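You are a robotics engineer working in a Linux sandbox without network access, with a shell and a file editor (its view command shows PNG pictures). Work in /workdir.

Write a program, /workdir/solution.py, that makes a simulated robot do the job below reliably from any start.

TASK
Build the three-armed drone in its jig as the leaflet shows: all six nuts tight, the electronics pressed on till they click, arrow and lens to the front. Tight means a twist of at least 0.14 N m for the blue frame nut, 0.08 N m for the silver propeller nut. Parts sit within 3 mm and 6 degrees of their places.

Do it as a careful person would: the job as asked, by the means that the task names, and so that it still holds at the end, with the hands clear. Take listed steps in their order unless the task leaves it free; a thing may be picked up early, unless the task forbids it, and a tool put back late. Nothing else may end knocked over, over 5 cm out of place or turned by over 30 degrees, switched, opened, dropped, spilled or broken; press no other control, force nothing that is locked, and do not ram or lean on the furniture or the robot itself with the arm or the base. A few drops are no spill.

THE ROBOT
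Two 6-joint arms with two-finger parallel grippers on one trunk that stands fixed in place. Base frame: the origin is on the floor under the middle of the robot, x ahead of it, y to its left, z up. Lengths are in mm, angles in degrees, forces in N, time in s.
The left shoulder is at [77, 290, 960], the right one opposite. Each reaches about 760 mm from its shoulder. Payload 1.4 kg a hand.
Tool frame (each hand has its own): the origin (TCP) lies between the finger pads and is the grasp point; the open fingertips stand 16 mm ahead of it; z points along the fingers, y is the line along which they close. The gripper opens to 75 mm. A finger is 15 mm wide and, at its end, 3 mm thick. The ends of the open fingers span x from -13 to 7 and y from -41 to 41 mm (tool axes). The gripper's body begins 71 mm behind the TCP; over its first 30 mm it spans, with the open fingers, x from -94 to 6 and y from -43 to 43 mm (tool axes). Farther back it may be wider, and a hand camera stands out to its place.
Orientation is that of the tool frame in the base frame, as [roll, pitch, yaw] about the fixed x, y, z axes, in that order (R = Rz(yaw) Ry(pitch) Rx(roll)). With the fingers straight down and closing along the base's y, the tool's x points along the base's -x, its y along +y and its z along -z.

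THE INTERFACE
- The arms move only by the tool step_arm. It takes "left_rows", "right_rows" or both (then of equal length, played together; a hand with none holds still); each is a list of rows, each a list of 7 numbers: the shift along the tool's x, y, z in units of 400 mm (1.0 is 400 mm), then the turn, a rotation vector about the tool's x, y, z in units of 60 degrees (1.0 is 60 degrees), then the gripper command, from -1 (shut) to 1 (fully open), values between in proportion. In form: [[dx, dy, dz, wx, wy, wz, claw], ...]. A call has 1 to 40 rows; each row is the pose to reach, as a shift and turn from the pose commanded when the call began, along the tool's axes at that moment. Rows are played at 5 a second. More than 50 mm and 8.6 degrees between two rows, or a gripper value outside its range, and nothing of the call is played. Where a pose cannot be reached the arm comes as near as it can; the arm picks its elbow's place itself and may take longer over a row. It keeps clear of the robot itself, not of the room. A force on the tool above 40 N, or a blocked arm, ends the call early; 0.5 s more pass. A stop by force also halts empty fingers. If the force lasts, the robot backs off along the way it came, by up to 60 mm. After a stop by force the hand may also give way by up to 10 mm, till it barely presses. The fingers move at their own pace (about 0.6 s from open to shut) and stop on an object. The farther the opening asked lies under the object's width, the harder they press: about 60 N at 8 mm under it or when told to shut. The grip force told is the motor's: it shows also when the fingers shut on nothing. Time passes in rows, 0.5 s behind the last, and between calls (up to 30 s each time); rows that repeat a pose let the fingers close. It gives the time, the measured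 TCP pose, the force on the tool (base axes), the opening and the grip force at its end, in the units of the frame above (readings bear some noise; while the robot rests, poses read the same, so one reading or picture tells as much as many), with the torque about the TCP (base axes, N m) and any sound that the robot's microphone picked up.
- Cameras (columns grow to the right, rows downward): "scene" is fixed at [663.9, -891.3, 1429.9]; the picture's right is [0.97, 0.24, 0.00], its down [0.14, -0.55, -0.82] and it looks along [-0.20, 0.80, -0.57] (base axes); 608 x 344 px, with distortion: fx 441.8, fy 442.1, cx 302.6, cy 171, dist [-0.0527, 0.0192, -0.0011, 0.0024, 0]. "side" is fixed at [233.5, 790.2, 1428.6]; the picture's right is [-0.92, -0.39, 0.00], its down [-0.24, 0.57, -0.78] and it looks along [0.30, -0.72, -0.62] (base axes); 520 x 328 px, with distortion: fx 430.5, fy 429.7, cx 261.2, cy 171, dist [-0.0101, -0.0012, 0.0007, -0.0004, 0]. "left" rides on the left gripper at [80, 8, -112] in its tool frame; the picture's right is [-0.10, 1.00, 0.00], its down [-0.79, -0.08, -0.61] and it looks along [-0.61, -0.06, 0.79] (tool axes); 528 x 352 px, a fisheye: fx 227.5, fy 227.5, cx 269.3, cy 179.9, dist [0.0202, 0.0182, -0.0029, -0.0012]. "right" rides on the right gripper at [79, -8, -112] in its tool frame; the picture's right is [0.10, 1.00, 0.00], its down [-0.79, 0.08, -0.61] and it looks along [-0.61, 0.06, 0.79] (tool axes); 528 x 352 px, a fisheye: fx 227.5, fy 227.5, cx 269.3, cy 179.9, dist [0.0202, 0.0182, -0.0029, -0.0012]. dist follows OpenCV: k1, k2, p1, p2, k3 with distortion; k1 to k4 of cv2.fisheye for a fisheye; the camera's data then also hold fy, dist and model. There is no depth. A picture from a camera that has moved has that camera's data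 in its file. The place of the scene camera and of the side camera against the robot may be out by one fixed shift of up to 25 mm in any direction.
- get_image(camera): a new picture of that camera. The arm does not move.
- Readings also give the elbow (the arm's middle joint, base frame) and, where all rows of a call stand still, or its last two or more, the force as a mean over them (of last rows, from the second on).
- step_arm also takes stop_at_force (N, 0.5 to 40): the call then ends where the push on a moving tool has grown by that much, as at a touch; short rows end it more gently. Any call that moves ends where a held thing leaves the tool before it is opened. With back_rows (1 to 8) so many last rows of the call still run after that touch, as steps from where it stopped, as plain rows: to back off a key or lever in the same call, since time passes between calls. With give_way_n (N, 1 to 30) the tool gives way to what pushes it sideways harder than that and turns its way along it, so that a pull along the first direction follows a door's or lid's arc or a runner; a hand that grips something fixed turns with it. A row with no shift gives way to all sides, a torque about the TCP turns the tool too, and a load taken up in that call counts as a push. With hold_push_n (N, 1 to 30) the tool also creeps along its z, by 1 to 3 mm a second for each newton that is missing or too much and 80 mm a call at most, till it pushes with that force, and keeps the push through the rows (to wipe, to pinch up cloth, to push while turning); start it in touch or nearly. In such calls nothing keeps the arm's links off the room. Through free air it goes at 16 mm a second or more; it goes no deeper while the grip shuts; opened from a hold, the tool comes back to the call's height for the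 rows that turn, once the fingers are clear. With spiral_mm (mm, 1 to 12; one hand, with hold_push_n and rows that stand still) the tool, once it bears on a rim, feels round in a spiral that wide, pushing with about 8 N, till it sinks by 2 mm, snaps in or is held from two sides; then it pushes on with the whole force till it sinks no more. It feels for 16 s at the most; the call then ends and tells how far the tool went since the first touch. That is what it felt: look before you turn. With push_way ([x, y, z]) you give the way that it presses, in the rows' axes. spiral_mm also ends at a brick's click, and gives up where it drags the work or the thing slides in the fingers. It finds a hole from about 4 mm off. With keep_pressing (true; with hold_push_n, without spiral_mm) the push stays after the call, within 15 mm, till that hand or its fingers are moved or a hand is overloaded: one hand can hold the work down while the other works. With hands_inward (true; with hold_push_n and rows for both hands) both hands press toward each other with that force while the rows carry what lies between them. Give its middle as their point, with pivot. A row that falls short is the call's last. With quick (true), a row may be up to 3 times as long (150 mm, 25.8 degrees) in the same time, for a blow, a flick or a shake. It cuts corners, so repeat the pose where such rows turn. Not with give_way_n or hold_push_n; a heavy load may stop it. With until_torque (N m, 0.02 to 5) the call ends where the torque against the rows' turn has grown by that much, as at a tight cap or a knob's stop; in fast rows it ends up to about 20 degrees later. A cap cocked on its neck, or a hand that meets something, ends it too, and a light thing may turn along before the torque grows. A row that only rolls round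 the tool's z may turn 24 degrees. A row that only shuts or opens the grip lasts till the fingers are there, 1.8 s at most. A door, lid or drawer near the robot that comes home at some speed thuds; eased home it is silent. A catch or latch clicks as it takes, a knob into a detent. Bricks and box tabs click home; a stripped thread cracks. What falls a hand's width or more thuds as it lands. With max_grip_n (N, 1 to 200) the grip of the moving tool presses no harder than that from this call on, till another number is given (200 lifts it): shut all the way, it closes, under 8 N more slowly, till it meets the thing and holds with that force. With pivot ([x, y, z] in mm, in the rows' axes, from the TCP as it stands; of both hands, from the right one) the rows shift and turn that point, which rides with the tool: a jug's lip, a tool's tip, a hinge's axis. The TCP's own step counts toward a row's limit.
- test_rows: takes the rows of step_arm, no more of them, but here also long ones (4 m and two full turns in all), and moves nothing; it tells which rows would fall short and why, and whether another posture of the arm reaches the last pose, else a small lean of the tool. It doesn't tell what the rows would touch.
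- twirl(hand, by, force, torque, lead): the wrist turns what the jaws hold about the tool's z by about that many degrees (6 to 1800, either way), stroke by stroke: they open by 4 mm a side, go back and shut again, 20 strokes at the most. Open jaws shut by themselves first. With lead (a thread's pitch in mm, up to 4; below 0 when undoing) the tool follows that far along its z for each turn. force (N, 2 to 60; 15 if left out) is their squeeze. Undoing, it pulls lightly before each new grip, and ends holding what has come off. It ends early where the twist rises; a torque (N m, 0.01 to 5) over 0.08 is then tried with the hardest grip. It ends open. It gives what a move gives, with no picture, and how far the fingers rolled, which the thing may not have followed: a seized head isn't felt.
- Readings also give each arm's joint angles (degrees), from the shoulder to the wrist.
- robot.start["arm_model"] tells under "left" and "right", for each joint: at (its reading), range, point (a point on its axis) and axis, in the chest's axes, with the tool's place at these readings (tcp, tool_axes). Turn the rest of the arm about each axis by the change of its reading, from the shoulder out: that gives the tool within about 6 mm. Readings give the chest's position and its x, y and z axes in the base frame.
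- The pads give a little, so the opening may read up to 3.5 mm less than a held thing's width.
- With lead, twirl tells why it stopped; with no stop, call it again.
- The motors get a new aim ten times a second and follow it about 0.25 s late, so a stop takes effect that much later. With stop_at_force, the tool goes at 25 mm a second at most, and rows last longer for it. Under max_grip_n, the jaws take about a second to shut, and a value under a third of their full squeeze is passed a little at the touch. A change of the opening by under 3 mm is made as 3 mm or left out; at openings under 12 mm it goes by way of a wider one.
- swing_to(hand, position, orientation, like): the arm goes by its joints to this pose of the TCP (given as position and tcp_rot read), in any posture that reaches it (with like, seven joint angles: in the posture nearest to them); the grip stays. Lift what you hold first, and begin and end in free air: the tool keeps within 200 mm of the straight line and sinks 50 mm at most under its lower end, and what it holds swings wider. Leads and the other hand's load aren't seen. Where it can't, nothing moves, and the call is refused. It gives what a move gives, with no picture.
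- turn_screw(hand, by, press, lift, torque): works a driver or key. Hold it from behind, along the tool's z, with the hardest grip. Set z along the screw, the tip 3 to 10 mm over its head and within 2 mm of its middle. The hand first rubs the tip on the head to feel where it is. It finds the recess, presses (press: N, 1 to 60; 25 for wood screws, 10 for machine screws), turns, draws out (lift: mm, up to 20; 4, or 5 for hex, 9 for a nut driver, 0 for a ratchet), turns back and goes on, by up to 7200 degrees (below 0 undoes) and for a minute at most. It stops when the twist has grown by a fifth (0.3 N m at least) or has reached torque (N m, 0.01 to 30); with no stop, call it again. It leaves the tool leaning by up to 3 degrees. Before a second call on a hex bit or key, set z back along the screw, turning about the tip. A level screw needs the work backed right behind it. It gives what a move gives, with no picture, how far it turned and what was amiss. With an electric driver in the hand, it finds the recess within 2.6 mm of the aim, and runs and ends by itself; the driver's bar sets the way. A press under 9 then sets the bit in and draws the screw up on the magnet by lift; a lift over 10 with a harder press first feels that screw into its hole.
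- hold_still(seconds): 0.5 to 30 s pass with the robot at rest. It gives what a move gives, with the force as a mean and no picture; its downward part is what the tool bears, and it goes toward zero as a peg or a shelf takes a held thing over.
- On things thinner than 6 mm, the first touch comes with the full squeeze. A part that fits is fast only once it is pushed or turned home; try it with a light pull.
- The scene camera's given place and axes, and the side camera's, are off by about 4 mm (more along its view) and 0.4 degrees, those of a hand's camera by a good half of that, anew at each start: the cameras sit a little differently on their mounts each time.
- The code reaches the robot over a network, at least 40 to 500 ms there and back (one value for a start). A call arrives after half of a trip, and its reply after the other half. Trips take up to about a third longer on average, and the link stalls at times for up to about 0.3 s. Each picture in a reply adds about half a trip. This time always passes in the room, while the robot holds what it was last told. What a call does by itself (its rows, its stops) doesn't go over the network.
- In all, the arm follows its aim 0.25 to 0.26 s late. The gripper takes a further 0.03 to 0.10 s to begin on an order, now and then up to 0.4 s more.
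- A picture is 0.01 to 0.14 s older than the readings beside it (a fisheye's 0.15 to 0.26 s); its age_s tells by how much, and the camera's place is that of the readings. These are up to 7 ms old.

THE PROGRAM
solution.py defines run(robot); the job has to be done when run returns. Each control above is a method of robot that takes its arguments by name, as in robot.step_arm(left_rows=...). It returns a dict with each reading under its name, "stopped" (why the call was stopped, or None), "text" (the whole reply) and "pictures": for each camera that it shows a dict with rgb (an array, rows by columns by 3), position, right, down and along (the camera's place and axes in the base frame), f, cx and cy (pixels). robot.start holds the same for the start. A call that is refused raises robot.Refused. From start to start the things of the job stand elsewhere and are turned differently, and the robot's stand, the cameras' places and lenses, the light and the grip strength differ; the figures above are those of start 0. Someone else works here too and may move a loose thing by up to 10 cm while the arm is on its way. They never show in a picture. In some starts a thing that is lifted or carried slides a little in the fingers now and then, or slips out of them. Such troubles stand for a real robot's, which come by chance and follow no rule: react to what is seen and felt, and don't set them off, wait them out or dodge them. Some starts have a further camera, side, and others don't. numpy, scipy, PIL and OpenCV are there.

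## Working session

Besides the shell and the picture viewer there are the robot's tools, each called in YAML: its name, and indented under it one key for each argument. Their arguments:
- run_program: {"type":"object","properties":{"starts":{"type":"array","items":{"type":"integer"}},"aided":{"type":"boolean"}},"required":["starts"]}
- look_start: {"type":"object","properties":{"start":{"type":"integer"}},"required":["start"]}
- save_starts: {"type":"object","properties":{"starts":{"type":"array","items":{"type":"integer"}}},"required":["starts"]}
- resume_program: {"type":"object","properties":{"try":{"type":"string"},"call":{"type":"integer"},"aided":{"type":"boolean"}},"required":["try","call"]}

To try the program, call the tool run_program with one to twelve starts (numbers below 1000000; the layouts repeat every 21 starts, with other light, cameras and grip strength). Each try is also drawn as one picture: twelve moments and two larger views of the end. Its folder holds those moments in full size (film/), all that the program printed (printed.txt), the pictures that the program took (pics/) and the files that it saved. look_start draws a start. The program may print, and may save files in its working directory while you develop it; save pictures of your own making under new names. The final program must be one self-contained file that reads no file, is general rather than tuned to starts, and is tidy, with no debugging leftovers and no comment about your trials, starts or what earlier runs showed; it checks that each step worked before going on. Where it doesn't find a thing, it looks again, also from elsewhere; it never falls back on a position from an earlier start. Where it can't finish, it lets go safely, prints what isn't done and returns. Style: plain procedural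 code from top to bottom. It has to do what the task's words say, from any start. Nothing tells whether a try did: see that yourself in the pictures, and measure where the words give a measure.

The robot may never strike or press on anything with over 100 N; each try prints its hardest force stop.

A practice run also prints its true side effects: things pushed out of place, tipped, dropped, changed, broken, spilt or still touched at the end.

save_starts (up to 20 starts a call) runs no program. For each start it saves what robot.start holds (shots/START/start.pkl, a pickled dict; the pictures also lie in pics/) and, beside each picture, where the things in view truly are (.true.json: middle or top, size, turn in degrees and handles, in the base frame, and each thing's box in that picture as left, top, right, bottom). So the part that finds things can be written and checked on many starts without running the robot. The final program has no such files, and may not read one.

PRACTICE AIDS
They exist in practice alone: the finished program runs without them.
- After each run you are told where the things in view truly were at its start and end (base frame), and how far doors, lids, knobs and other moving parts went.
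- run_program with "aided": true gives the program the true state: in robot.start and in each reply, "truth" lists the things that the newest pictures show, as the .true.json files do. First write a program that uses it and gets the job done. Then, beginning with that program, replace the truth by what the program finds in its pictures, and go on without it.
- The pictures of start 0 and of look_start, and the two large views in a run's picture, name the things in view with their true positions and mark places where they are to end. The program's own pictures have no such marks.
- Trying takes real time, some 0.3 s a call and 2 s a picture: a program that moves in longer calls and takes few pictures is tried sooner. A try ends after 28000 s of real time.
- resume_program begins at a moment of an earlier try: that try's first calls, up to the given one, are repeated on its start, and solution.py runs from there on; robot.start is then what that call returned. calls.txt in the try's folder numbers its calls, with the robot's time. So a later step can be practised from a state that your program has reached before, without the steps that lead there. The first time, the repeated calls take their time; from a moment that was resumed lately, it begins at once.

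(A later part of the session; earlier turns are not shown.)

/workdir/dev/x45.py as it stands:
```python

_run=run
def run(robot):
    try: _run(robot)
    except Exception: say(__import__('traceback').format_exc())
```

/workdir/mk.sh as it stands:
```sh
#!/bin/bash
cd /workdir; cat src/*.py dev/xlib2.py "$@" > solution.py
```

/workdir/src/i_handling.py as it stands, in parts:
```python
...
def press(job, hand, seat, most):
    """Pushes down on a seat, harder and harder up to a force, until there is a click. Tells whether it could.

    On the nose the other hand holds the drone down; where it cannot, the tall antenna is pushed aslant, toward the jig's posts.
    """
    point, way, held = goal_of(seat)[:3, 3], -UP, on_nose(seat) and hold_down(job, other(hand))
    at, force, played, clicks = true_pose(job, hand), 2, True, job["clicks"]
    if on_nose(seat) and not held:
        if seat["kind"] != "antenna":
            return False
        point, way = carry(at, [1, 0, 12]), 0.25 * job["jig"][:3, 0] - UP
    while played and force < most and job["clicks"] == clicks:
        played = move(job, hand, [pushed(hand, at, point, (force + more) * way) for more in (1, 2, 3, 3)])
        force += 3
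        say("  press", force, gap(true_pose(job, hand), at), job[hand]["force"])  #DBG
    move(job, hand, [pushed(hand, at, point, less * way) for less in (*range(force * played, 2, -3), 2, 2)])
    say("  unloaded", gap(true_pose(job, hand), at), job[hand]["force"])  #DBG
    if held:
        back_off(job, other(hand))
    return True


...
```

```bash
cd /workdir; grep -E "PLAN|SETBACK|HEARD|COMB|comb|LOOSE frame|Trace" runs/052_start50/log.txt | cut -c1-180; echo; grep -E "PLAN|SETBACK|HEARD|DUMP|press|TOP|hold|unloaded|CHECK|Trace" runs/053_start81/log.txt | cut -c1-160
```

```text
PLAN camera right -1.18 False (0, 0, 0, 7.5) [324.41 -85.28]
HEARD 79 203.1 ["right hand out of reach, approached as far as the arm can: row 11 (row 11: the arm would meet the robot's body; short by 4.0 mm and 0.0 degrees)"]
COMB frame nut left [-18.68  -0.34   2.42] 51.0
HEARD 96 246.8 ["left hand out of reach, approached as far as the arm can: row 26 (row 26: the arm would meet the robot's body; short by 9.0 mm and 2.0 degrees)"]
  comb down [-2.23  1.76  4.26  0.86  0.79  0.47] [-4.75 -3.17  0.01  0.07 -0.05 -0.44]
  combed [-4.07 -0.01  4.47  0.24  0.96  0.74] [-1.8 -0.2  1.2]
HEARD 108 271.8 ['stops so far: 1', "stopped in row 23 (left hand): the arm was blocked (arm near the robot's body); the commanded pose is now the measured one"]
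HEARD 109 272.7 ['stops so far: 1']
HEARD 110 273.6 ['stops so far: 1']
PLAN propeller nut right 0.88 False (0, 345, 31, 5.5) [264.17  23.73]
HEARD 112 289.1 ['stops so far: 1']
HEARD 113 294.4 ['stops so far: 1']
HEARD 115 297.6 ['stops so far: 1']
HEARD 117 301.2 ['stops so far: 1']
HEARD 119 302.8 ['stops so far: 1']
HEARD 120 304.7 ['stops so far: 1']
HEARD 122 310.8 ['stops so far: 1']
HEARD 123 313.7 ['stops so far: 1']
HEARD 124 315.4 ['stops so far: 1']
HEARD 125 317.6 ['stops so far: 1']
HEARD 126 319.1 ['stops so far: 1']
HEARD 127 321.4 ['stops so far: 1']
HEARD 128 326.4 ['stops so far: 1']
HEARD 129 330.7 ['stops so far: 1']
PLAN frame nut left 3.4 False (0, 195, 10, 5.5) [377.69 164.85]
HEARD 131 342.2 ['stops so far: 1']
HEARD 133 345.3 ['stops so far: 1']
HEARD 135 348.9 ['stops so far: 1']
HEARD 137 350.5 ['stops so far: 1']
HEARD 138 352.6 ['stops so far: 1']
HEARD 140 361.8 ['stops so far: 1']
HEARD 141 364.7 ['stops so far: 1']
HEARD 142 366.4 ['stops so far: 1']
HEARD 143 368.7 ['stops so far: 1']
HEARD 144 370.3 ['stops so far: 1']
HEARD 145 372.6 ['stops so far: 1']
HEARD 146 376.6 ['stops so far: 1']
LOOSE frame nut [258.67 -22.76 742.03] 5.4
LOOSE frame nut [216.35 108.23 742.12] -7.68
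LOOSE frame nut [379.55 163.91 742.23] 5.4
HEARD 148 384.5 ['stops so far: 1']

DUMP seat9 657 t 1475.7
PLAN camera left 3.4 True (0, 0, 10, 5.5) [366.54 270.99]
DUMP held9 669 t 1499.8
CHECK camera 0.6 [-0.58  0.02 -0.15 -0.46  1.95  0.2 ]
CHECK camera 0.65 [-0.38 -0.53 -0.38 -1.06  1.87  0.68]
  hold right 1 25.52 4.79
TOP PRESS left
  hold right 1 24.55 4.7
  holding lag [31.37 35.58 81.98 10.64 -9.44  0.76] F [ 0.3 -1.1  8. ] T [ 0.01 -0.05 -0.06] w 21.6
  press 5 [-0.11  1.2  -0.41  0.16  0.15  0.01] [ 0.  -0.1  4.9]
  press 8 [-0.12  1.5  -0.71  0.22  0.03  0.1 ] [-0.3  0.5  7.7]
  press 11 [-0.42  1.59 -0.92  0.26  0.12  0.01] [0.4 0.1 9.9]
  press 14 [-0.3   0.99 -1.42  0.32  0.31  0.01] [-0.2  0.6 11.9]
HEARD 704 1571.2 ['heard: snap']
  press 17 [-0.91  1.18 -2.82  0.32  0.31  0.01] [-0.4 -0.6 15.1]
  unloaded [-0.2   0.8  -1.11  0.07  0.19  0.1 ] [-0.1  0.2  3.6]
DUMP seat10 708 t 1579.8
PLAN receiver left -0.8 True (0, 180, 20, 2.5) [441.02 358.34]
DUMP held10 720 t 1604.5
  press 5 [-0.18 -0.   -0.29 -0.28  0.28 -0.1 ] [-0.7 -0.9  4.6]
  press 8 [ 0.02 -0.7  -0.79 -0.34  0.22 -0.15] [0.4 0.  7.6]
HEARD 733 1635.5 ['heard: snap']
  press 11 [-0.57 -0.91 -1.97 -0.55  0.29 -0.09] [1.7 0.  7.7]
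  unloaded [ 0.21 -0.4  -0.97 -0.47 -0.05 -0.07] [0.9 0.  0. ]
CHECK receiver 0.76 [-1.47 -0.29 -0.24 -0.88  2.12  0.51]
DUMP seat11 738 t 1641.0
PLAN antenna left 5.4 True (0, 0, 10, 7.5) [385.08 250.45]
DUMP held11 748 t 1662.6
  press 5 [0.08 2.2  0.19 0.21 0.07 0.14] [-1.3 -0.7  4.4]
  press 8 [ 0.19  2.2  -0.12  0.34  0.21  0.18] [-2.1 -0.8  7.4]
  press 11 [ 0.38  2.4  -0.42  0.35  0.21  0.18] [-1.7 -1.8  9.4]
  press 14 [ 0.28  2.5  -0.72  0.48  0.21  0.21] [-0.5 -2.2 12.1]
  press 17 [-1.1   1.38 -2.4  -0.01  0.41  0.16] [-1.9 -2.7 11. ]
  press 20 [-2.94 -0.46 -5.28 -0.38  1.18  0.21] [-2.  -4.1 14.2]
  press 23 [-3.14  0.04 -6.36 -0.66  1.18  0.26] [-1.7 -2.9 16.2]
  unloaded [-0.08  0.5  -0.89 -0.29  0.41  0.01] [-0.5  0.1 -0.4]
  press 5 [-0.02  2.1  -0.01  0.14 -0.    0.12] [-1.2 -0.4  4.5]
  press 8 [-0.03  2.1  -0.31  0.28  0.    0.25] [-1.  -0.1  6.5]
  press 11 [ 0.18  2.4  -0.91  0.21  0.07  0.15] [-1.7 -1.7  8.8]
  press 14 [-0.31  1.69 -1.71  0.27  0.28  0.19] [-3.  -1.7 11.4]
HEARD 812 1774.5 ['heard: snap']
  press 17 [-0.9   1.58 -3.39  0.05  0.48  0.19] [-1.3 -2.1 12.7]
  unloaded [-0.09  0.79 -1.09 -0.15  0.27  0.12] [0.5 0.1 2.6]
CHECK antenna 0.66 [-0.17  0.5  -1.75  0.2  -0.54 -0.  ]
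DUMP seat12 817 t 1780.2
PLAN GPS left 4.34 True (0, 30, 10, 7.5) [465. 335.]
DUMP held12 831 t 1806.7
  press 5 [-0.2   0.5  -0.5  -0.    0.14  0.02] [-0.7 -0.2  5.6]
  press 8 [-0.4   0.29 -0.8  -0.01  0.14  0.12] [0.9 0.5 6.9]
  press 11 [-0.69  0.09 -1.2  -0.01  0.28  0.04] [-0.9  0.  10.9]
  press 14 [-0.79  0.19 -1.51  0.13  0.28  0.06] [ 0.1 -0.1 13.3]
HEARD 847 1834.4 ['heard: snap']
  press 17 [-0.6   0.39 -2.81  0.13  0.28  0.06] [-0.1 -0.3 17.2]
  unloaded [ 0.11 -0.5  -1.3  -0.07  0.07 -0.  ] [-0.5 -1.2  1.5]
CHECK GPS 0.73 [-0.14  0.02  0.49 -0.08  0.76 -0.  ]
DUMP end 852 t 1840.3
```

```bash
cd /workdir; sed -i 's/0.25 \* job\["jig"\]\[:3, 0\] - UP/0.35 * job["jig"][:3, 0] - UP/' src/i_handling.py; grep -n '0.35 \* job' src/i_handling.py; ./mk.sh; python dev/smoke.py 039_start0 130 | tail -1; ./mk.sh dev/x45.py; cp -r src bak/src_054
```

```text
335:        point, way = carry(at, [1, 0, 12]), 0.35 * job["jig"][:3, 0] - UP
smoke ok
```

run_program:
  starts: [24,48,28,31,32,36,37,40,71,143,144,51]
  aided: true

```text
start 24: the program ran to its end; ended at 2693 s after 1178 calls; force stops 0; side effects: none; picture: runs/054_start24/film.png
truly, at the start (base frame, mm): motor arm middle [335.0, -224.0, 764.0], turned -88.0 degrees; orange propeller middle [489.0, -358.0, 745.0], turned -110.0 degrees; motor arm middle [419.0, -246.0, 764.0], turned -86.0 degrees; orange propeller middle [652.0, -270.0, 746.0], turned -66.0 degrees; motor arm middle [469.0, -222.0, 764.0], turned -90.0 degrees; orange propeller middle [391.0, -100.0, 746.0], turned -134.0 degrees; upper frame plate middle [355.0, 324.0, 766.0], turned -15.0 degrees; blue frame nut middle [411.0, 132.0, 748.0], turned -89.0 degrees; blue frame nut middle [344.0,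 15.0, 748.0], turned 42.0 degrees; blue frame nut middle [341.0, 52.0, 748.0], turned -90.0 degrees; silver propeller nut middle [538.0, -106.0, 751.0], turned -80.0 degrees; silver propeller nut middle [604.0, -106.0, 751.0], turned -88.0 degrees; silver propeller nut middle [514.0, -149.0, 751.0], turned -123.0 degrees; flight controller middle [688.0, 1.0, 749.0], turned -163.0 degrees; flight battery middle [664.0, 129.0, 751.0], turned -146.0 degrees; nose camera middle [584.0, 150.0, 752.0], turned -84.0 degrees
truly, at the end (base frame, mm): motor arm middle [571.0, 23.0, 795.0], turned -1.0 degrees; orange propeller middle [479.0, 150.0, 804.0], turned -139.0 degrees; motor arm middle [477.0, 100.0, 795.0], turned 88.0 degrees; orange propeller middle [621.0, 23.0, 804.0], turned 103.0 degrees; motor arm middle [475.0, -51.0, 795.0], turned -90.0 degrees; orange propeller middle [475.0, -101.0, 804.0], turned -135.0 degrees; upper frame plate middle [469.0, 25.0, 801.0], turned -91.0 degrees; blue frame nut middle [539.0, 24.0, 792.0], turned 161.0 degrees; blue frame nut middle [476.0, 69.0, 792.0], turned 176.0 degrees; blue frame nut middle [475.0, -19.0, 792.0], turned -81.0 degrees; silver propeller nut middle [621.0, 22.0, 818.0], turned 10.0 degrees; silver propeller nut middle [475.0, -101.0, 818.0], turned -71.0 degrees; silver propeller nut middle [479.0, 150.0, 818.0], turned 133.0 degrees; flight controller middle [478.0, 25.0, 793.0], turned -91.0 degrees; flight battery middle [434.0, 25.0, 795.0], turned -91.0 degrees; nose camera middle [395.0, 32.0, 797.0], turned -91.0 degrees
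Setback: the battery is not where it was.
Setback: the propeller nut is not where it was.
Setback: the propeller nut is not where it was.
The drone is built.

start 48: the program ran to its end; ended at 3078 s after 1204 calls; force stops 0; side effects: none; picture: runs/054_start48/film.png
truly, at the start (base frame, mm): motor arm middle [341.0, -222.0, 764.0], turned -93.0 degrees; orange propeller middle [525.0, -308.0, 746.0], turned 94.0 degrees; motor arm middle [420.0, -147.0, 764.0], turned -90.0 degrees; orange propeller middle [712.0, -122.0, 744.0], turned -86.0 degrees; motor arm middle [464.0, -212.0, 764.0], turned -91.0 degrees; orange propeller middle [704.0, 54.0, 744.0], turned 125.0 degrees; upper frame plate middle [423.0, 366.0, 761.0], turned -176.0 degrees; blue frame nut middle [419.0, 111.0, 748.0], turned -88.0 degrees; blue frame nut middle [352.0, 124.0, 748.0], turned 79.0 degrees; blue frame nut middle [385.0, 74.0, 748.0], turned -15.0 degrees; silver propeller nut middle [524.0, -69.0, 751.0], turned -155.0 degrees; silver propeller nut middle [591.0, -123.0, 751.0], turned 15.0 degrees; silver propeller nut middle [622.0, -88.0, 751.0], turned -82.0 degrees; flight controller middle [569.0, 318.0, 749.0], turned 132.0 degrees; flight battery middle [574.0, 255.0, 751.0], turned -173.0 degrees; nose camera middle [547.0, 125.0, 752.0], turned 35.0 degrees
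truly, at the end (base frame, mm): motor arm middle [570.0, 25.0, 795.0], turned 0.0 degrees; orange propeller middle [478.0, -101.0, 804.0], turned -137.0 degrees; motor arm middle [475.0, 100.0, 795.0], turned 90.0 degrees; orange propeller middle [620.0, 25.0, 804.0], turned 132.0 degrees; motor arm middle [476.0, -51.0, 795.0], turned -88.0 degrees; orange propeller middle [475.0, 151.0, 804.0], turned -92.0 degrees; upper frame plate middle [468.0, 25.0, 801.0], turned -90.0 degrees; blue frame nut middle [475.0, -19.0, 792.0], turned -178.0 degrees; blue frame nut middle [476.0, 69.0, 792.0], turned -140.0 degrees; blue frame nut middle [539.0, 24.0, 792.0], turned -38.0 degrees; silver propeller nut middle [475.0, 151.0, 818.0], turned -143.0 degrees; silver propeller nut middle [478.0, -101.0, 818.0], turned 30.0 degrees; silver propeller nut middle [621.0, 25.0, 818.0], turned -81.0 degrees; flight controller middle [477.0, 25.0, 793.0], turned -90.0 degrees; flight battery middle [433.0, 25.0, 795.0], turned 89.0 degrees; nose camera middle [394.0, 31.0, 797.0], turned -91.0 degrees
The drone is built.

start 28: the program ran to its end; ended at 2984 s after 1210 calls; force stops 0; side effects: none; picture: runs/054_start28/film.png
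truly, at the start (base frame, mm): motor arm middle [347.0, -153.0, 764.0], turned -96.0 degrees; orange propeller middle [585.0, -321.0, 745.0], turned -12.0 degrees; motor arm middle [411.0, -214.0, 764.0], turned -75.0 degrees; orange propeller middle [295.0, -145.0, 745.0], turned -88.0 degrees; motor arm middle [487.0, -186.0, 764.0], turned -91.0 degrees; orange propeller middle [570.0, -207.0, 746.0], turned 70.0 degrees; upper frame plate middle [422.0, 372.0, 765.0], turned 156.0 degrees; blue frame nut middle [391.0, 168.0, 748.0], turned 124.0 degrees; blue frame nut middle [403.0, 209.0, 748.0], turned -73.0 degrees; blue frame nut middle [353.0, 14.0, 748.0], turned -61.0 degrees; silver propeller nut middle [579.0, 31.0, 751.0], turned -97.0 degrees; silver propeller nut middle [527.0, -20.0, 751.0], turned -66.0 degrees; silver propeller nut middle [642.0, -26.0, 751.0], turned -68.0 degrees; flight controller middle [332.0, -41.0, 749.0], turned 130.0 degrees; flight battery middle [606.0, 141.0, 751.0], turned 167.0 degrees; nose camera middle [547.0, -93.0, 752.0], turned 155.0 degrees
truly, at the end (base frame, mm): motor arm middle [476.0, 150.0, 795.0], turned 89.0 degrees; orange propeller middle [477.0, -50.0, 804.0], turned 46.0 degrees; motor arm middle [571.0, 74.0, 795.0], turned -1.0 degrees; orange propeller middle [477.0, 200.0, 804.0], turned 47.0 degrees; motor arm middle [476.0, 0.0, 795.0], turned -89.0 degrees; orange propeller middle [621.0, 73.0, 804.0], turned -45.0 degrees; upper frame plate middle [468.0, 75.0, 801.0], turned -90.0 degrees; blue frame nut middle [475.0, 119.0, 792.0], turned 65.0 degrees; blue frame nut middle [474.0, 31.0, 792.0], turned -165.0 degrees; blue frame nut middle [539.0, 74.0, 792.0], turned 152.0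 degrees; silver propeller nut middle [477.0, -51.0, 818.0], turned -80.0 degrees; silver propeller nut middle [477.0, 201.0, 818.0], turned -82.0 degrees; silver propeller nut middle [621.0, 72.0, 818.0], turned -72.0 degrees; flight controller middle [477.0, 75.0, 793.0], turned -90.0 degrees; flight battery middle [433.0, 75.0, 795.0], turned 90.0 degrees; nose camera middle [394.0, 81.0, 797.0], turned -90.0 degrees
The drone is built.

start 31: the program ran to its end; ended at 2532 s after 1083 calls; force stops 0; side effects: none; picture: runs/054_start31/film.png
truly, at the start (base frame, mm): motor arm middle [356.0, -328.0, 764.0], turned 84.0 degrees; orange propeller middle [730.0, -347.0, 744.0], turned -129.0 degrees; motor arm middle [422.0, -325.0, 764.0], turned -92.0 degrees; orange propeller middle [394.0, -471.0, 745.0], turned -177.0 degrees; motor arm middle [568.0, -294.0, 764.0], turned -107.0 degrees; orange propeller middle [651.0, -230.0, 746.0], turned 86.0 degrees; upper frame plate middle [452.0, 164.0, 765.0], turned -175.0 degrees; blue frame nut middle [323.0, 99.0, 748.0], turned -74.0 degrees; blue frame nut middle [334.0, -17.0, 748.0], turned 67.0 degrees; blue frame nut middle [375.0, -9.0, 748.0], turned 109.0 degrees; silver propeller nut middle [530.0, -156.0, 751.0], turned -98.0 degrees; silver propeller nut middle [539.0, -192.0, 751.0], turned -58.0 degrees; silver propeller nut middle [592.0, -159.0, 751.0], turned -110.0 degrees; flight controller middle [383.0, -186.0, 749.0], turned 1.0 degrees; flight battery middle [574.0, 192.0, 751.0], turned -73.0 degrees; nose camera middle [655.0, 60.0, 752.0], turned -13.0 degrees
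truly, at the end (base frame, mm): motor arm middle [475.0, -151.0, 795.0], turned -90.0 degrees; orange propeller middle [478.0, 50.0, 804.0], turned 148.0 degrees; motor arm middle [476.0, 0.0, 795.0], turned 89.0 degrees; orange propeller middle [475.0, -201.0, 804.0], turned -78.0 degrees; motor arm middle [571.0, -76.0, 795.0], turned -1.0 degrees; orange propeller middle [621.0, -76.0, 804.0], turned -180.0 degrees; upper frame plate middle [468.0, -75.0, 801.0], turned -91.0 degrees; blue frame nut middle [475.0, -31.0, 792.0], turned 28.0 degrees; blue frame nut middle [539.0, -76.0, 792.0], turned 10.0 degrees; blue frame nut middle [474.0, -119.0, 792.0], turned 93.0 degrees; silver propeller nut middle [475.0, -201.0, 818.0], turned -14.0 degrees; silver propeller nut middle [621.0, -77.0, 818.0], turned 108.0 degrees; silver propeller nut middle [478.0, 50.0, 818.0], turned -124.0 degrees; flight controller middle [477.0, -76.0, 793.0], turned -90.0 degrees; flight battery middle [433.0, -75.0, 795.0], turned -90.0 degrees; nose camera middle [394.0, -68.0, 797.0], turned -90.0 degrees
Setback: the battery is not where it was.
The drone is built.

start 32: the program ran to its end; ended at 2823 s after 1057 calls; force stops 0; side effects: none; picture: runs/054_start32/film.png
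truly, at the start (base frame, mm): motor arm middle [356.0, -261.0, 764.0], turned -89.0 degrees; orange propeller middle [586.0, -358.0, 746.0], turned 112.0 degrees; motor arm middle [402.0, -302.0, 764.0], turned -92.0 degrees; orange propeller middle [677.0, -212.0, 746.0], turned 34.0 degrees; motor arm middle [472.0, -255.0, 764.0], turned 99.0 degrees; orange propeller middle [675.0, -362.0, 746.0], turned -66.0 degrees; upper frame plate middle [502.0, 302.0, 764.0], turned 124.0 degrees; blue frame nut middle [332.0, 115.0, 748.0], turned -119.0 degrees; blue frame nut middle [372.0, 94.0, 748.0], turned 90.0 degrees; blue frame nut middle [428.0, 108.0, 748.0], turned -79.0 degrees; silver propeller nut middle [535.0, -146.0, 751.0], turned -105.0 degrees; silver propeller nut middle [585.0, -112.0, 751.0], turned -161.0 degrees; silver propeller nut middle [642.0, -108.0, 751.0], turned -87.0 degrees; flight controller middle [533.0, -254.0, 749.0], turned 88.0 degrees; flight battery middle [687.0, -12.0, 751.0], turned -14.0 degrees; nose camera middle [342.0, -130.0, 752.0], turned 169.0 degrees
truly, at the end (base frame, mm): motor arm middle [571.0, -26.0, 795.0], turned -1.0 degrees; orange propeller middle [478.0, 101.0, 804.0], turned -94.0 degrees; motor arm middle [476.0, -100.0, 795.0], turned -88.0 degrees; orange propeller middle [477.0, -150.0, 804.0], turned 43.0 degrees; motor arm middle [477.0, 50.0, 795.0], turned 88.0 degrees; orange propeller middle [621.0, -27.0, 804.0], turned 7.0 degrees; upper frame plate middle [468.0, -25.0, 801.0], turned -91.0 degrees; blue frame nut middle [475.0, -69.0, 792.0], turned -134.0 degrees; blue frame nut middle [475.0, 19.0, 792.0], turned 15.0 degrees; blue frame nut middle [539.0, -26.0, 792.0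], turned -123.0 degrees; silver propeller nut middle [478.0, 101.0, 818.0], turned -1.0 degrees; silver propeller nut middle [478.0, -151.0, 818.0], turned -5.0 degrees; silver propeller nut middle [621.0, -27.0, 818.0], turned -70.0 degrees; flight controller middle [477.0, -25.0, 793.0], turned -91.0 degrees; flight battery middle [433.0, -25.0, 795.0], turned 89.0 degrees; nose camera middle [394.0, -18.0, 797.0], turned -90.0 degrees
The drone is built.

start 36: the program ran to its end; ended at 2743 s after 1099 calls; force stops 0; side effects: none; picture: runs/054_start36/film.png
truly, at the start (base frame, mm): motor arm middle [347.0, -135.0, 764.0], turned -96.0 degrees; orange propeller middle [504.0, -389.0, 746.0], turned 156.0 degrees; motor arm middle [410.0, -220.0, 764.0], turned -77.0 degrees; orange propeller middle [722.0, -344.0, 744.0], turned -179.0 degrees; motor arm middle [543.0, -254.0, 764.0], turned -62.0 degrees; orange propeller middle [623.0, -235.0, 746.0], turned -85.0 degrees; upper frame plate middle [450.0, 288.0, 766.0], turned -84.0 degrees; blue frame nut middle [387.0, 44.0, 748.0], turned -105.0 degrees; blue frame nut middle [447.0, 168.0, 748.0], turned -109.0 degrees; blue frame nut middle [337.0, 16.0, 748.0], turned 61.0 degrees; silver propeller nut middle [551.0, -108.0, 751.0], turned -93.0 degrees; silver propeller nut middle [641.0, -150.0, 751.0], turned -135.0 degrees; silver propeller nut middle [688.0, -34.0, 751.0], turned -77.0 degrees; flight controller middle [637.0, 128.0, 749.0], turned 91.0 degrees; flight battery middle [315.0, 202.0, 751.0], turned 83.0 degrees; nose camera middle [313.0, -243.0, 752.0], turned 7.0 degrees
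truly, at the end (base frame, mm): motor arm middle [476.0, -101.0, 795.0], turned -89.0 degrees; orange propeller middle [478.0, 100.0, 804.0], turned -33.0 degrees; motor arm middle [570.0, -27.0, 795.0], turned -2.0 degrees; orange propeller middle [477.0, -151.0, 804.0], turned -140.0 degrees; motor arm middle [476.0, 50.0, 795.0], turned 89.0 degrees; orange propeller middle [621.0, -28.0, 804.0], turned 8.0 degrees; upper frame plate middle [467.0, -25.0, 801.0], turned -90.0 degrees; blue frame nut middle [474.0, -69.0, 792.0], turned -162.0 degrees; blue frame nut middle [475.0, 19.0, 792.0], turned 52.0 degrees; blue frame nut middle [539.0, -26.0, 792.0], turned -63.0 degrees; silver propeller nut middle [477.0, 100.0, 818.0], turned -5.0 degrees; silver propeller nut middle [620.0, -29.0, 818.0], turned -95.0 degrees; silver propeller nut middle [477.0, -151.0, 818.0], turned -137.0 degrees; flight controller middle [476.0, -25.0, 793.0], turned -91.0 degrees; flight battery middle [432.0, -25.0, 795.0], turned 90.0 degrees; nose camera middle [394.0, -18.0, 797.0], turned -90.0 degrees
Setback: the frame nut is not where it was.
Setback: the battery slipped out of the fingers.
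The drone is built.

start 37: the program ran to its end; ended at 2982 s after 1130 calls; force stops 0; side effects: none; picture: runs/054_start37/film.png
truly, at the start (base frame, mm): motor arm middle [360.0, -214.0, 764.0], turned -86.0 degrees; orange propeller middle [560.0, -342.0, 746.0], turned 9.0 degrees; motor arm middle [418.0, -190.0, 764.0], turned -86.0 degrees; orange propeller middle [608.0, -283.0, 746.0], turned 176.0 degrees; motor arm middle [505.0, -208.0, 764.0], turned -89.0 degrees; orange propeller middle [584.0, -199.0, 746.0], turned -124.0 degrees; upper frame plate middle [364.0, 322.0, 767.0], turned -28.0 degrees; blue frame nut middle [338.0, 179.0, 748.0], turned -106.0 degrees; blue frame nut middle [323.0, 119.0, 748.0], turned -114.0 degrees; blue frame nut middle [344.0, -34.0, 748.0], turned 138.0 degrees; silver propeller nut middle [576.0, -30.0, 751.0], turned -83.0 degrees; silver propeller nut middle [557.0, -103.0, 751.0], turned -64.0 degrees; silver propeller nut middle [681.0, 4.0, 751.0], turned -109.0 degrees; flight controller middle [554.0, 293.0, 749.0], turned 123.0 degrees; flight battery middle [698.0, 77.0, 751.0], turned -47.0 degrees; nose camera middle [304.0, -185.0, 752.0], turned -98.0 degrees
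truly, at the end (base frame, mm): motor arm middle [571.0, 23.0, 795.0], turned -1.0 degrees; orange propeller middle [476.0, -102.0, 804.0], turned 43.0 degrees; motor arm middle [477.0, 100.0, 795.0], turned 89.0 degrees; orange propeller middle [621.0, 22.0, 804.0], turned 132.0 degrees; motor arm middle [476.0, -51.0, 795.0], turned -89.0 degrees; orange propeller middle [478.0, 150.0, 804.0], turned -137.0 degrees; upper frame plate middle [468.0, 24.0, 801.0], turned -90.0 degrees; blue frame nut middle [476.0, 69.0, 792.0], turned 83.0 degrees; blue frame nut middle [539.0, 24.0, 792.0], turned -118.0 degrees; blue frame nut middle [475.0, -19.0, 792.0], turned 26.0 degrees; silver propeller nut middle [477.0, -102.0, 818.0], turned -145.0 degrees; silver propeller nut middle [621.0, 22.0, 818.0], turned -55.0 degrees; silver propeller nut middle [478.0, 150.0, 818.0], turned -89.0 degrees; flight controller middle [477.0, 24.0, 793.0], turned -91.0 degrees; flight battery middle [433.0, 25.0, 795.0], turned -90.0 degrees; nose camera middle [395.0, 31.0, 797.0], turned -90.0 degrees
Setback: the propeller nut is not where it was.
The drone is built.

start 40: the program ran to its end; ended at 3129 s after 1145 calls; force stops 0; side effects: none; picture: runs/054_start40/film.png
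truly, at the start (base frame, mm): motor arm middle [357.0, -261.0, 764.0], turned -97.0 degrees; orange propeller middle [417.0, -125.0, 746.0], turned -4.0 degrees; motor arm middle [417.0, -220.0, 764.0], turned -94.0 degrees; orange propeller middle [522.0, -357.0, 744.0], turned -162.0 degrees; motor arm middle [469.0, -225.0, 764.0], turned -92.0 degrees; orange propeller middle [663.0, -209.0, 746.0], turned 107.0 degrees; upper frame plate middle [477.0, 351.0, 765.0], turned -8.0 degrees; blue frame nut middle [337.0, 170.0, 748.0], turned -101.0 degrees; blue frame nut middle [419.0, 232.0, 748.0], turned -64.0 degrees; blue frame nut middle [338.0, -36.0, 748.0], turned -72.0 degrees; silver propeller nut middle [551.0, -91.0, 751.0], turned -107.0 degrees; silver propeller nut middle [682.0, 25.0, 751.0], turned -123.0 degrees; silver propeller nut middle [667.0, -53.0, 751.0], turned -125.0 degrees; flight controller middle [559.0, 134.0, 749.0], turned 87.0 degrees; flight battery middle [387.0, 171.0, 751.0], turned 90.0 degrees; nose camera middle [314.0, -91.0, 752.0], turned -177.0 degrees
truly, at the end (base frame, mm): motor arm middle [476.0, -51.0, 795.0], turned -89.0 degrees; orange propeller middle [477.0, 150.0, 804.0], turned -138.0 degrees; motor arm middle [477.0, 100.0, 795.0], turned 88.0 degrees; orange propeller middle [477.0, -101.0, 804.0], turned -62.0 degrees; motor arm middle [570.0, 23.0, 795.0], turned -1.0 degrees; orange propeller middle [621.0, 23.0, 804.0], turned 131.0 degrees; upper frame plate middle [468.0, 24.0, 801.0], turned -90.0 degrees; blue frame nut middle [475.0, 69.0, 792.0], turned -72.0 degrees; blue frame nut middle [539.0, 24.0, 792.0], turned 179.0 degrees; blue frame nut middle [474.0, -19.0, 792.0],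 turned -5.0 degrees; silver propeller nut middle [478.0, 150.0, 818.0], turned 50.0 degrees; silver propeller nut middle [477.0, -101.0, 818.0], turned -62.0 degrees; silver propeller nut middle [620.0, 22.0, 818.0], turned -110.0 degrees; flight controller middle [477.0, 24.0, 793.0], turned -91.0 degrees; flight battery middle [433.0, 24.0, 795.0], turned 89.0 degrees; nose camera middle [394.0, 31.0, 797.0], turned -90.0 degrees
The drone is built.

start 71: the program ran to its end; ended at 2489 s after 1045 calls; force stops 0; side effects: none; picture: runs/054_start71/film.png
truly, at the start (base frame, mm): motor arm middle [491.0, -201.0, 764.0], turned -38.0 degrees; orange propeller middle [674.0, -184.0, 744.0], turned 84.0 degrees; motor arm middle [557.0, -174.0, 764.0], turned -46.0 degrees; orange propeller middle [698.0, 43.0, 746.0], turned -53.0 degrees; motor arm middle [579.0, -98.0, 764.0], turned -54.0 degrees; orange propeller middle [391.0, -86.0, 746.0], turned 90.0 degrees; upper frame plate middle [264.0, 424.0, 760.0], turned -49.0 degrees; blue frame nut middle [181.0, 111.0, 748.0], turned -44.0 degrees; blue frame nut middle [303.0, 3.0, 748.0], turned -65.0 degrees; blue frame nut middle [261.0, -23.0, 748.0], turned -13.0 degrees; silver propeller nut middle [523.0, 26.0, 751.0], turned -44.0 degrees; silver propeller nut middle [579.0, -7.0, 751.0], turned -42.0 degrees; silver propeller nut middle [595.0, 135.0, 751.0], turned -77.0 degrees; flight controller middle [431.0, 197.0, 749.0], turned -127.0 degrees; flight battery middle [397.0, 269.0, 751.0], turned 0.0 degrees; nose camera middle [252.0, 126.0, 752.0], turned -87.0 degrees
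truly, at the end (base frame, mm): motor arm middle [443.0, 18.0, 795.0], turned -44.0 degrees; orange propeller middle [479.0, -17.0, 804.0], turned 89.0 degrees; motor arm middle [337.0, 126.0, 795.0], turned 133.0 degrees; orange propeller middle [493.0, 173.0, 804.0], turned 74.0 degrees; motor arm middle [457.0, 138.0, 795.0], turned 45.0 degrees; orange propeller middle [303.0, 162.0, 804.0], turned 88.0 degrees; upper frame plate middle [384.0, 66.0, 801.0], turned -45.0 degrees; blue frame nut middle [435.0, 116.0, 792.0], turned -24.0 degrees; blue frame nut middle [358.0, 102.0, 792.0], turned 149.0 degrees; blue frame nut middle [420.0, 40.0, 792.0], turned -70.0 degrees; silver propeller nut middle [303.0, 163.0, 818.0], turned -119.0 degrees; silver propeller nut middle [479.0, -17.0, 818.0], turned -34.0 degrees; silver propeller nut middle [493.0, 173.0, 818.0], turned -18.0 degrees; flight controller middle [391.0, 72.0, 793.0], turned -45.0 degrees; flight battery middle [359.0, 41.0, 795.0], turned -46.0 degrees; nose camera middle [327.0, 18.0, 797.0], turned -45.0 degrees
Setback: something near the arm has been moved.
The drone is built.

start 143: the program ran to its end; ended at 3263 s after 1269 calls; force stops 1, the hardest at 40 N; side effects: none; picture: runs/054_start143/film.png
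truly, at the start (base frame, mm): motor arm middle [375.0, -192.0, 764.0], turned -97.0 degrees; orange propeller middle [736.0, -125.0, 746.0], turned 179.0 degrees; motor arm middle [444.0, -150.0, 764.0], turned -85.0 degrees; orange propeller middle [619.0, -250.0, 746.0], turned -121.0 degrees; motor arm middle [541.0, -218.0, 764.0], turned -96.0 degrees; orange propeller middle [747.0, -12.0, 746.0], turned 68.0 degrees; upper frame plate middle [498.0, 390.0, 765.0], turned 133.0 degrees; blue frame nut middle [386.0, 240.0, 748.0], turned -110.0 degrees; blue frame nut middle [475.0, 182.0, 748.0], turned -77.0 degrees; blue frame nut middle [457.0, 227.0, 748.0], turned -169.0 degrees; silver propeller nut middle [587.0, -17.0, 751.0], turned -65.0 degrees; silver propeller nut middle [511.0, -89.0, 751.0], turned -83.0 degrees; silver propeller nut middle [644.0, 9.0, 751.0], turned -55.0 degrees; flight controller middle [594.0, -86.0, 749.0], turned -170.0 degrees; flight battery middle [646.0, 290.0, 751.0], turned -120.0 degrees; nose camera middle [384.0, 74.0, 752.0], turned 117.0 degrees
truly, at the end (base frame, mm): motor arm middle [527.0, 150.0, 795.0], turned 89.0 degrees; orange propeller middle [671.0, 69.0, 804.0], turned 147.0 degrees; motor arm middle [621.0, 72.0, 795.0], turned -3.0 degrees; orange propeller middle [527.0, 200.0, 804.0], turned 114.0 degrees; motor arm middle [524.0, 0.0, 795.0], turned -91.0 degrees; orange propeller middle [523.0, -50.0, 804.0], turned -19.0 degrees; upper frame plate middle [518.0, 74.0, 801.0], turned -90.0 degrees; blue frame nut middle [526.0, 119.0, 792.0], turned 72.0 degrees; blue frame nut middle [589.0, 74.0, 792.0], turned 158.0 degrees; blue frame nut middle [525.0, 31.0, 792.0], turned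 113.0 degrees; silver propeller nut middle [523.0, -51.0, 818.0], turned 49.0 degrees; silver propeller nut middle [672.0, 69.0, 818.0], turned -65.0 degrees; silver propeller nut middle [527.0, 200.0, 818.0], turned -58.0 degrees; flight controller middle [527.0, 74.0, 793.0], turned -91.0 degrees; flight battery middle [483.0, 75.0, 795.0], turned -90.0 degrees; nose camera middle [444.0, 81.0, 797.0], turned -90.0 degrees
Setback: something near the frame nut has been moved.
The drone is built.

start 144: the program ran to its end; ended at 2631 s after 1123 calls; force stops 0; side effects: none; picture: runs/054_start144/film.png
truly, at the start (base frame, mm): motor arm middle [461.0, 86.0, 764.0], turned -32.0 degrees; orange propeller middle [659.0, 272.0, 746.0], turned -41.0 degrees; motor arm middle [557.0, 104.0, 764.0], turned -46.0 degrees; orange propeller middle [802.0, 248.0, 746.0], turned 152.0 degrees; motor arm middle [629.0, 195.0, 764.0], turned -18.0 degrees; orange propeller middle [705.0, 93.0, 746.0], turned -143.0 degrees; upper frame plate middle [122.0, 518.0, 760.0], turned 151.0 degrees; blue frame nut middle [246.0, 357.0, 748.0], turned -16.0 degrees; blue frame nut middle [331.0, 184.0, 748.0], turned -59.0 degrees; blue frame nut middle [266.0, 279.0, 748.0], turned -71.0 degrees; silver propeller nut middle [473.0, 435.0, 751.0], turned -40.0 degrees; silver propeller nut middle [551.0, 366.0, 751.0], turned -48.0 degrees; silver propeller nut middle [565.0, 451.0, 751.0], turned -25.0 degrees; flight controller middle [295.0, 337.0, 749.0], turned 148.0 degrees; flight battery middle [340.0, 524.0, 751.0], turned 53.0 degrees; nose camera middle [353.0, 232.0, 752.0], turned 73.0 degrees
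truly, at the end (base frame, mm): motor arm middle [373.0, 373.0, 795.0], turned 132.0 degrees; orange propeller middle [339.0, 410.0, 804.0], turned 86.0 degrees; motor arm middle [493.0, 385.0, 795.0], turned 44.0 degrees; orange propeller middle [528.0, 420.0, 804.0], turned -170.0 degrees; motor arm middle [479.0, 266.0, 795.0], turned -43.0 degrees; orange propeller middle [515.0, 231.0, 804.0], turned 31.0 degrees; upper frame plate middle [419.0, 313.0, 801.0], turned -45.0 degrees; blue frame nut middle [470.0, 363.0, 792.0], turned -76.0 degrees; blue frame nut middle [394.0, 350.0, 792.0], turned -86.0 degrees; blue frame nut middle [455.0, 287.0, 792.0], turned 9.0 degrees; silver propeller nut middle [528.0, 420.0, 818.0], turned -144.0 degrees; silver propeller nut middle [515.0, 231.0, 818.0], turned 109.0 degrees; silver propeller nut middle [339.0, 410.0, 818.0], turned -25.0 degrees; flight controller middle [426.0, 320.0, 793.0], turned -45.0 degrees; flight battery middle [395.0, 288.0, 795.0], turned -46.0 degrees; nose camera middle [363.0, 265.0, 797.0], turned -46.0 degrees
Setback: the fingers did not close on the arm.
Setback: the fingers did not close on the arm.
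The drone is built.

start 51: the program ran to its end; ended at 2469 s after 1046 calls; force stops 0; side effects: none; picture: runs/054_start51/film.png
truly, at the start (base frame, mm): motor arm middle [330.0, -243.0, 764.0], turned -98.0 degrees; orange propeller middle [690.0, 20.0, 746.0], turned 77.0 degrees; motor arm middle [404.0, -283.0, 764.0], turned -97.0 degrees; orange propeller middle [422.0, -424.0, 746.0], turned -3.0 degrees; motor arm middle [475.0, -274.0, 764.0], turned -76.0 degrees; orange propeller middle [609.0, -264.0, 746.0], turned 44.0 degrees; upper frame plate middle [433.0, 240.0, 768.0], turned -90.0 degrees; blue frame nut middle [380.0, 116.0, 748.0], turned 117.0 degrees; blue frame nut middle [350.0, -22.0, 748.0], turned -71.0 degrees; blue frame nut middle [392.0, 57.0, 748.0], turned -102.0 degrees; silver propeller nut middle [552.0, -141.0, 751.0], turned 19.0 degrees; silver propeller nut middle [588.0, -169.0, 751.0], turned -75.0 degrees; silver propeller nut middle [620.0, -131.0, 751.0], turned -56.0 degrees; flight controller middle [602.0, 51.0, 749.0], turned -86.0 degrees; flight battery middle [717.0, 289.0, 750.0], turned 58.0 degrees; nose camera middle [532.0, 82.0, 752.0], turned -114.0 degrees
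truly, at the end (base frame, mm): motor arm middle [571.0, -26.0, 795.0], turned -1.0 degrees; orange propeller middle [622.0, -27.0, 804.0], turned -174.0 degrees; motor arm middle [477.0, -100.0, 795.0], turned -89.0 degrees; orange propeller middle [477.0, -150.0, 804.0], turned 145.0 degrees; motor arm middle [476.0, 51.0, 795.0], turned 90.0 degrees; orange propeller middle [475.0, 101.0, 804.0], turned -58.0 degrees; upper frame plate middle [469.0, -25.0, 801.0], turned -90.0 degrees; blue frame nut middle [476.0, 19.0, 792.0], turned 4.0 degrees; blue frame nut middle [475.0, -69.0, 792.0], turned -82.0 degrees; blue frame nut middle [539.0, -25.0, 792.0], turned 156.0 degrees; silver propeller nut middle [476.0, 101.0, 818.0], turned 123.0 degrees; silver propeller nut middle [478.0, -151.0, 818.0], turned -61.0 degrees; silver propeller nut middle [621.0, -27.0, 818.0], turned -72.0 degrees; flight controller middle [478.0, -25.0, 793.0], turned -90.0 degrees; flight battery middle [434.0, -25.0, 795.0], turned 90.0 degrees; nose camera middle [405.0, -20.0, 797.0], turned 90.0 degrees
The drone is built.
```

```bash
cd /workdir; grep -nE "camera" runs/054_start51/log.txt | cut -c1-200 | head -30; for s in 24 48 28 31 32 36 37 40 71 143 144; do echo $s; grep -E "(no|found|take|CHECK) camera" runs/054_start$s/log.txt | cut -c1-110; done
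```

```text
62:     no camera 0.74 0.75 [537.45  80.19 742.23] -22.58 0.21
63:  found camera 0.74 0.75 [537.45  80.19 742.23] -22.58 0.21
64:     no camera 0.77 0.62 [537.18  79.68 742.14] -25.26 0.38
65:     no camera, tipped by (0, 180, 0) 0.76 0.6 [540.56  79.   742.14] -21.96 0.17
66:     no camera, tipped by (0, -42, 0) 0.73 0.57 [537.94  79.44 742.24] 154.94 0.05
67:     no camera, tipped by (-90, 0, 0) 0.77 0.53 [541.58  77.78 742.12] 150.29 0.38
68:     no camera, tipped by (90, 0, 0) 0.77 0.47 [534.08  81.95 741.95] -29.47 0.1
116:HARD camera -5.8 4.2 [537.45  80.19]
117:PLAN camera left 4.2 False (0, 0, 20, 7.5) [313.14 -16.13]
119:take camera left (0, 0, 20, 7.5) 0.84 [-0.75 -0.21 -0.37 -0.23 -0.26 -1.47] [536.7   79.98 741.86]
120:   TRUTH nose camera [ 56.62 107.06   9.  ] [19.0, 26.0, 21.0] -114.1 {'tilt': 0, 'foot_top_z': [742.0, 763.0]}
127:     no camera 0.77 0.72 [317.06 -19.26 742.13] 73.94 1.39
128:  found camera 0.77 0.72 [317.06 -19.26 742.13] 73.94 1.39
129:     no camera 0.76 0.71 [316.85 -19.05 742.1 ] 72.99 0.4
130:     no camera, tipped by (0, 180, 0) 0.65 0.76 [318.29 -14.72 742.05] 73.71 0.48
131:     no camera, tipped by (0, 180, 0) 0.76 0.71 [315.57 -23.6  742.05] -106.81 0.43
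132:     no camera, tipped by (0, -42, 0) 0.73 0.61 [318.97 -11.48 742.11] -104.05 1.15
133:     no camera, tipped by (-90, 0, 0) 0.66 0.63 [316.69 -13.68 742.02] -96.02 0.15
134:     no camera, tipped by (90, 0, 0) 0.77 0.53 [316.87 -23.86 742.  ] 74.56 1.02
135:     no camera, tipped by (90, 0, 0) 0.59 0.59 [319.47 -14.54 742.04] -105.95 0.64
136:     no camera, tipped by (-90, 0, 0) 0.7 0.53 [316.81 -23.81 742.08] 74.74 0.9
137:     no camera, tipped by (0, 90, 0) 0.55 0.46 [318.23 -15.78 742.06] -106.31 0.49
138:     no camera, tipped by (0, 90, 0) 0.44 0.39 [317.38 -20.11 742.08] -102.56 0.45
139:     no camera, tipped by (0, 90, 0) 0.42 0.31 [317.94 -19.81 741.97] -116.34 0.06
642:PLAN camera right 3.33 True (0, 0, 10, 5.5) [400.02 -19.53]
644:take camera right (0, 0, 10, 5.5) 0.64 [-0.02  0.98 -0.14  0.53  0.35  1.18] [317.04 -18.28 741.99]
645:   TRUTH nose camera [-157.55   11.43    9.  ] [19.0, 26.0, 21.0] 165.9 {'tilt': 0, 'foot_top_z': [742.0, 763.0]}
679:CHECK camera 0.4 [-0.15  0.17  0.06 -0.53  1.08  0.16]
680:   TRUTH nose camera [-72.56   6.28  55.  ] [19.0, 26.0, 21.0] 89.9 {'tilt': 0, 'foot_top_z': [787.0, 808.0]}
683:CHECK camera 0.4 [ 0.3   0.36 -0.61  0.11  0.14 -0.02]
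24
     no camera 0.75 0.87 [589.95 150.24 742.25] 5.98 0.27
  found camera 0.75 0.87 [589.95 150.24 742.25] 5.98 0.27
take camera left (0, 0, 28, 7.5) 0.89 [-0.18 -0.54  0.6  -0.92 -0.24 -0.69] [589.77 149.7  742.85]
     no camera 0.81 0.98 [315.31  95.27 742.19] -103.69 0.9
  found camera 0.81 0.98 [315.31  95.27 742.19] -103.69 0.9
take camera left (0, 0, 10, 5.5) 0.86 [ 0.79  0.75  0.05  0.06 -0.72 -0.19] [316.11  96.01 742.23]
CHECK camera 0.61 [-1.53  0.05  0.95  0.28  3.08 -2.35]
48
     no camera 0.7 0.8 [545.   128.19 741.79] 123.22 0.35
  found camera 0.7 0.8 [545.   128.19 741.79] 123.22 0.35
take camera left (0, 180, 20, 7.5) 0.75 [ 0.39 -1.   -1.   -0.32 -0.03  1.33] [545.39 127.19 740.79]
     no camera 0.84 0.78 [318.14   5.65 741.93] 56.91 0.15
  found camera 0.84 0.78 [318.14   5.65 741.93] 56.91 0.15
     no camera 0.79 0.78 [318.04   5.61 741.88] 56.99 0.28
     no camera, tipped by (0, 180, 0) 0.75 0.68 [315.72   1.32 741.9 ] -119.03 0.25
     no camera, tipped by (90, 0, 0) 0.77 0.57 [314.58   1.59 741.99] 47.59 0.32
     no camera, tipped by (-90, 0, 0) 0.74 0.53 [315.05   1.82 741.96] 58.21 0.11
     no camera, tipped by (0, -42, 0) 0.79 0.48 [316.57   5.99 741.92] -101.17 0.07
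     no camera, tipped by (0, 90, 0) 0.54 0.42 [317.45   4.57 742.02] 146.21 0.59
take camera right (0, 0, 10, 5.5) 0.91 [-0.6   1.16  0.05 -0.37 -0.1   2.71] [317.54   6.81 741.97]
CHECK camera 0.56 [ 0.67 -0.48 -0.93 -0.19  1.84 -0.71]
CHECK camera 0.59 [ 0.66  0.22 -0.89  2.08  1.2  -0.93]
28
     no camera 0.68 0.83 [542.89 -96.79 741.8 ] -115.9 0.34
  found camera 0.68 0.83 [542.89 -96.79 741.8 ] -115.9 0.34
take camera right (0, 180, 20, 7.5) 0.95 [ 0.33  0.73 -0.77  0.11 -0.25  0.79] [543.22 -96.06 741.02]
     no camera 0.84 0.92 [333.7  145.13 742.  ] -105.52 0.51
  found camera 0.84 0.92 [333.7  145.13 742.  ] -105.52 0.51
take camera left (0, 0, 10, 5.5) 0.82 [ 0.15  0.37  0.02 -0.33 -0.64  2.18] [333.85 145.5  742.02]
CHECK camera 0.62 [-1.77  1.21  0.77  1.19  5.41  1.06]
CHECK camera 0.63 [-1.33  0.76  0.84  0.88  5.38  0.28]
CHECK camera 0.65 [-0.65 -0.42 -2.22 -1.77  3.61  0.2 ]
31
     no camera 0.66 0.83 [657.1   62.87 741.95] 71.25 0.48
  found camera 0.66 0.83 [657.1   62.87 741.95] 71.25 0.48
take camera left (2, 270, 48, 7.5) 0.86 [-3.24  0.2  -0.01 -2.48 -0.97  3.27] [653.85  63.07 741.93]
     no camera 0.84 0.96 [399.82   6.35 742.03] 57.49 1.01
  found camera 0.84 0.96 [399.82   6.35 742.03] 57.49 1.01
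take camera right (0, 0, 10, 5.5) 0.87 [-0.33 -0.41  0.13 -0.27  0.32  1.09] [399.5    5.94 742.16]
CHECK camera 0.58 [-0.55 -0.45  0.1   0.29  2.05 -1.33]
32
     no camera 0.6 0.9 [ 341.57 -134.74  741.94] -98.73 0.31
  found camera 0.6 0.9 [ 341.57 -134.74  741.94] -98.73 0.31
take camera left (0, 0, 20, 5.5) 0.83 [-0.79 -1.08  1.94 -0.67  0.37 -2.01] [ 340.77 -135.82  743.89]
CHECK camera 0.56 [ 1.44 -0.61 -0.88 -1.8   2.73 -2.12]
36
     no camera 0.67 0.88 [ 311.98 -237.44  741.89] 95.48 0.67
  found camera 0.67 0.88 [ 311.98 -237.44  741.89] 95.48 0.67
take camera right (0, 0, 10, 5.5) 0.89 [ 0.89 -1.66  1.14  0.22 -0.48 -0.62] [ 312.87 -239.11  743.03]
CHECK camera 0.63 [ 0.2   0.37 -0.79  2.43  1.8   1.32]
CHECK camera 0.59 [ 0.37  0.39 -1.25  1.43  1.65  2.35]
37
     no camera 0.63 0.81 [ 310.43 -185.52  741.99] -5.61 0.66
  found camera 0.63 0.81 [ 310.43 -185.52  741.99] -5.61 0.66
take camera right (0, 0, 10, 5.5) 0.92 [-0.55 -0.73  0.49  0.82  0.5  -3.62] [ 309.89 -186.25  742.48]
CHECK camera 0.68 [ 0.26  0.49 -0.46  2.73  1.39  1.24]
CHECK camera 0.61 [ 0.23  0.27 -0.64  2.15  1.36 -0.19]
40
     no camera 0.67 0.87 [311.79 -94.08 741.93] -84.16 0.57
  found camera 0.67 0.87 [311.79 -94.08 741.93] -84.16 0.57
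take camera left (0, 0, 10, 5.5) 0.81 [-0.37 -0.39  1.44 -0.    0.19 -2.4 ] [311.42 -94.47 743.36]
CHECK camera 0.69 [-0.09  0.38  0.17 -0.88  1.43  1.37]
CHECK camera 0.67 [ 0.01  0.24 -0.14 -0.37  1.32  1.49]
71
     no camera 0.63 0.81 [256.01 125.84 742.08] 2.99 0.5
  found camera 0.63 0.81 [256.01 125.84 742.08] 2.99 0.5
take camera right (0, 0, 0, 7.5) 0.87 [-0.11 -0.28  1.1  -0.22 -0.08 -0.26] [255.9  125.56 743.18]
     no camera 0.9 0.89 [325.08 -82.59 742.36] 43.56 0.45
  found camera 0.9 0.89 [325.08 -82.59 742.36] 43.56 0.45
take camera left (0, 180, 0, 5.5) 0.86 [-0.16 -0.2   1.08 -0.46  0.09 -0.85] [324.92 -82.79 743.44]
CHECK camera 0.73 [-0.49 -0.29  0.57 -0.11  1.4  -0.64]
CHECK camera 0.73 [ 0.13 -0.47 -0.2  -0.81  0.62 -1.48]
143
     no camera 0.73 0.9 [380.19  75.12 742.14] -155.42 0.58
  found camera 0.73 0.9 [380.19  75.12 742.14] -155.42 0.58
take camera right (0, 180, 10, 7.5) 0.99 [ 0.74  0.15 -0.49  0.42 -1.21  1.81] [380.92  75.26 741.65]
     no camera 0.81 0.95 [384.57  67.62 742.04] -120.53 0.03
  found camera 0.81 0.95 [384.57  67.62 742.04] -120.53 0.03
take camera left (0, 0, 10, 5.5) 0.86 [ 0.35  0.51  1.05 -0.15  0.05  0.02] [384.91  68.13 743.09]
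CHECK camera 0.61 [-0.19 -1.01 -0.81 -0.87  2.02 -1.96]
144
     no camera 0.68 0.9 [349.21 234.13 742.13] 164.08 0.63
  found camera 0.68 0.9 [349.21 234.13 742.13] 164.08 0.63
take camera left (0, 180, 0, 7.5) 0.85 [ 0.59 -0.85 -0.5  -0.32  0.15 -0.48] [349.8  233.28 741.63]
     no camera 0.88 0.99 [400.4  196.46 742.14] -104.69 0.38
  found camera 0.88 0.99 [400.4  196.46 742.14] -104.69 0.38
take camera left (0, 0, 0, 5.5) 0.82 [-0.32  0.85  0.35  0.34 -0.07 -0.5 ] [400.08 197.31 742.49]
CHECK camera 0.68 [ 0.69  0.02 -0.18 -0.45 -0.11  1.58]
CHECK camera 0.65 [ 0.26 -0.56 -0.3  -1.04  0.8   1.83]
```

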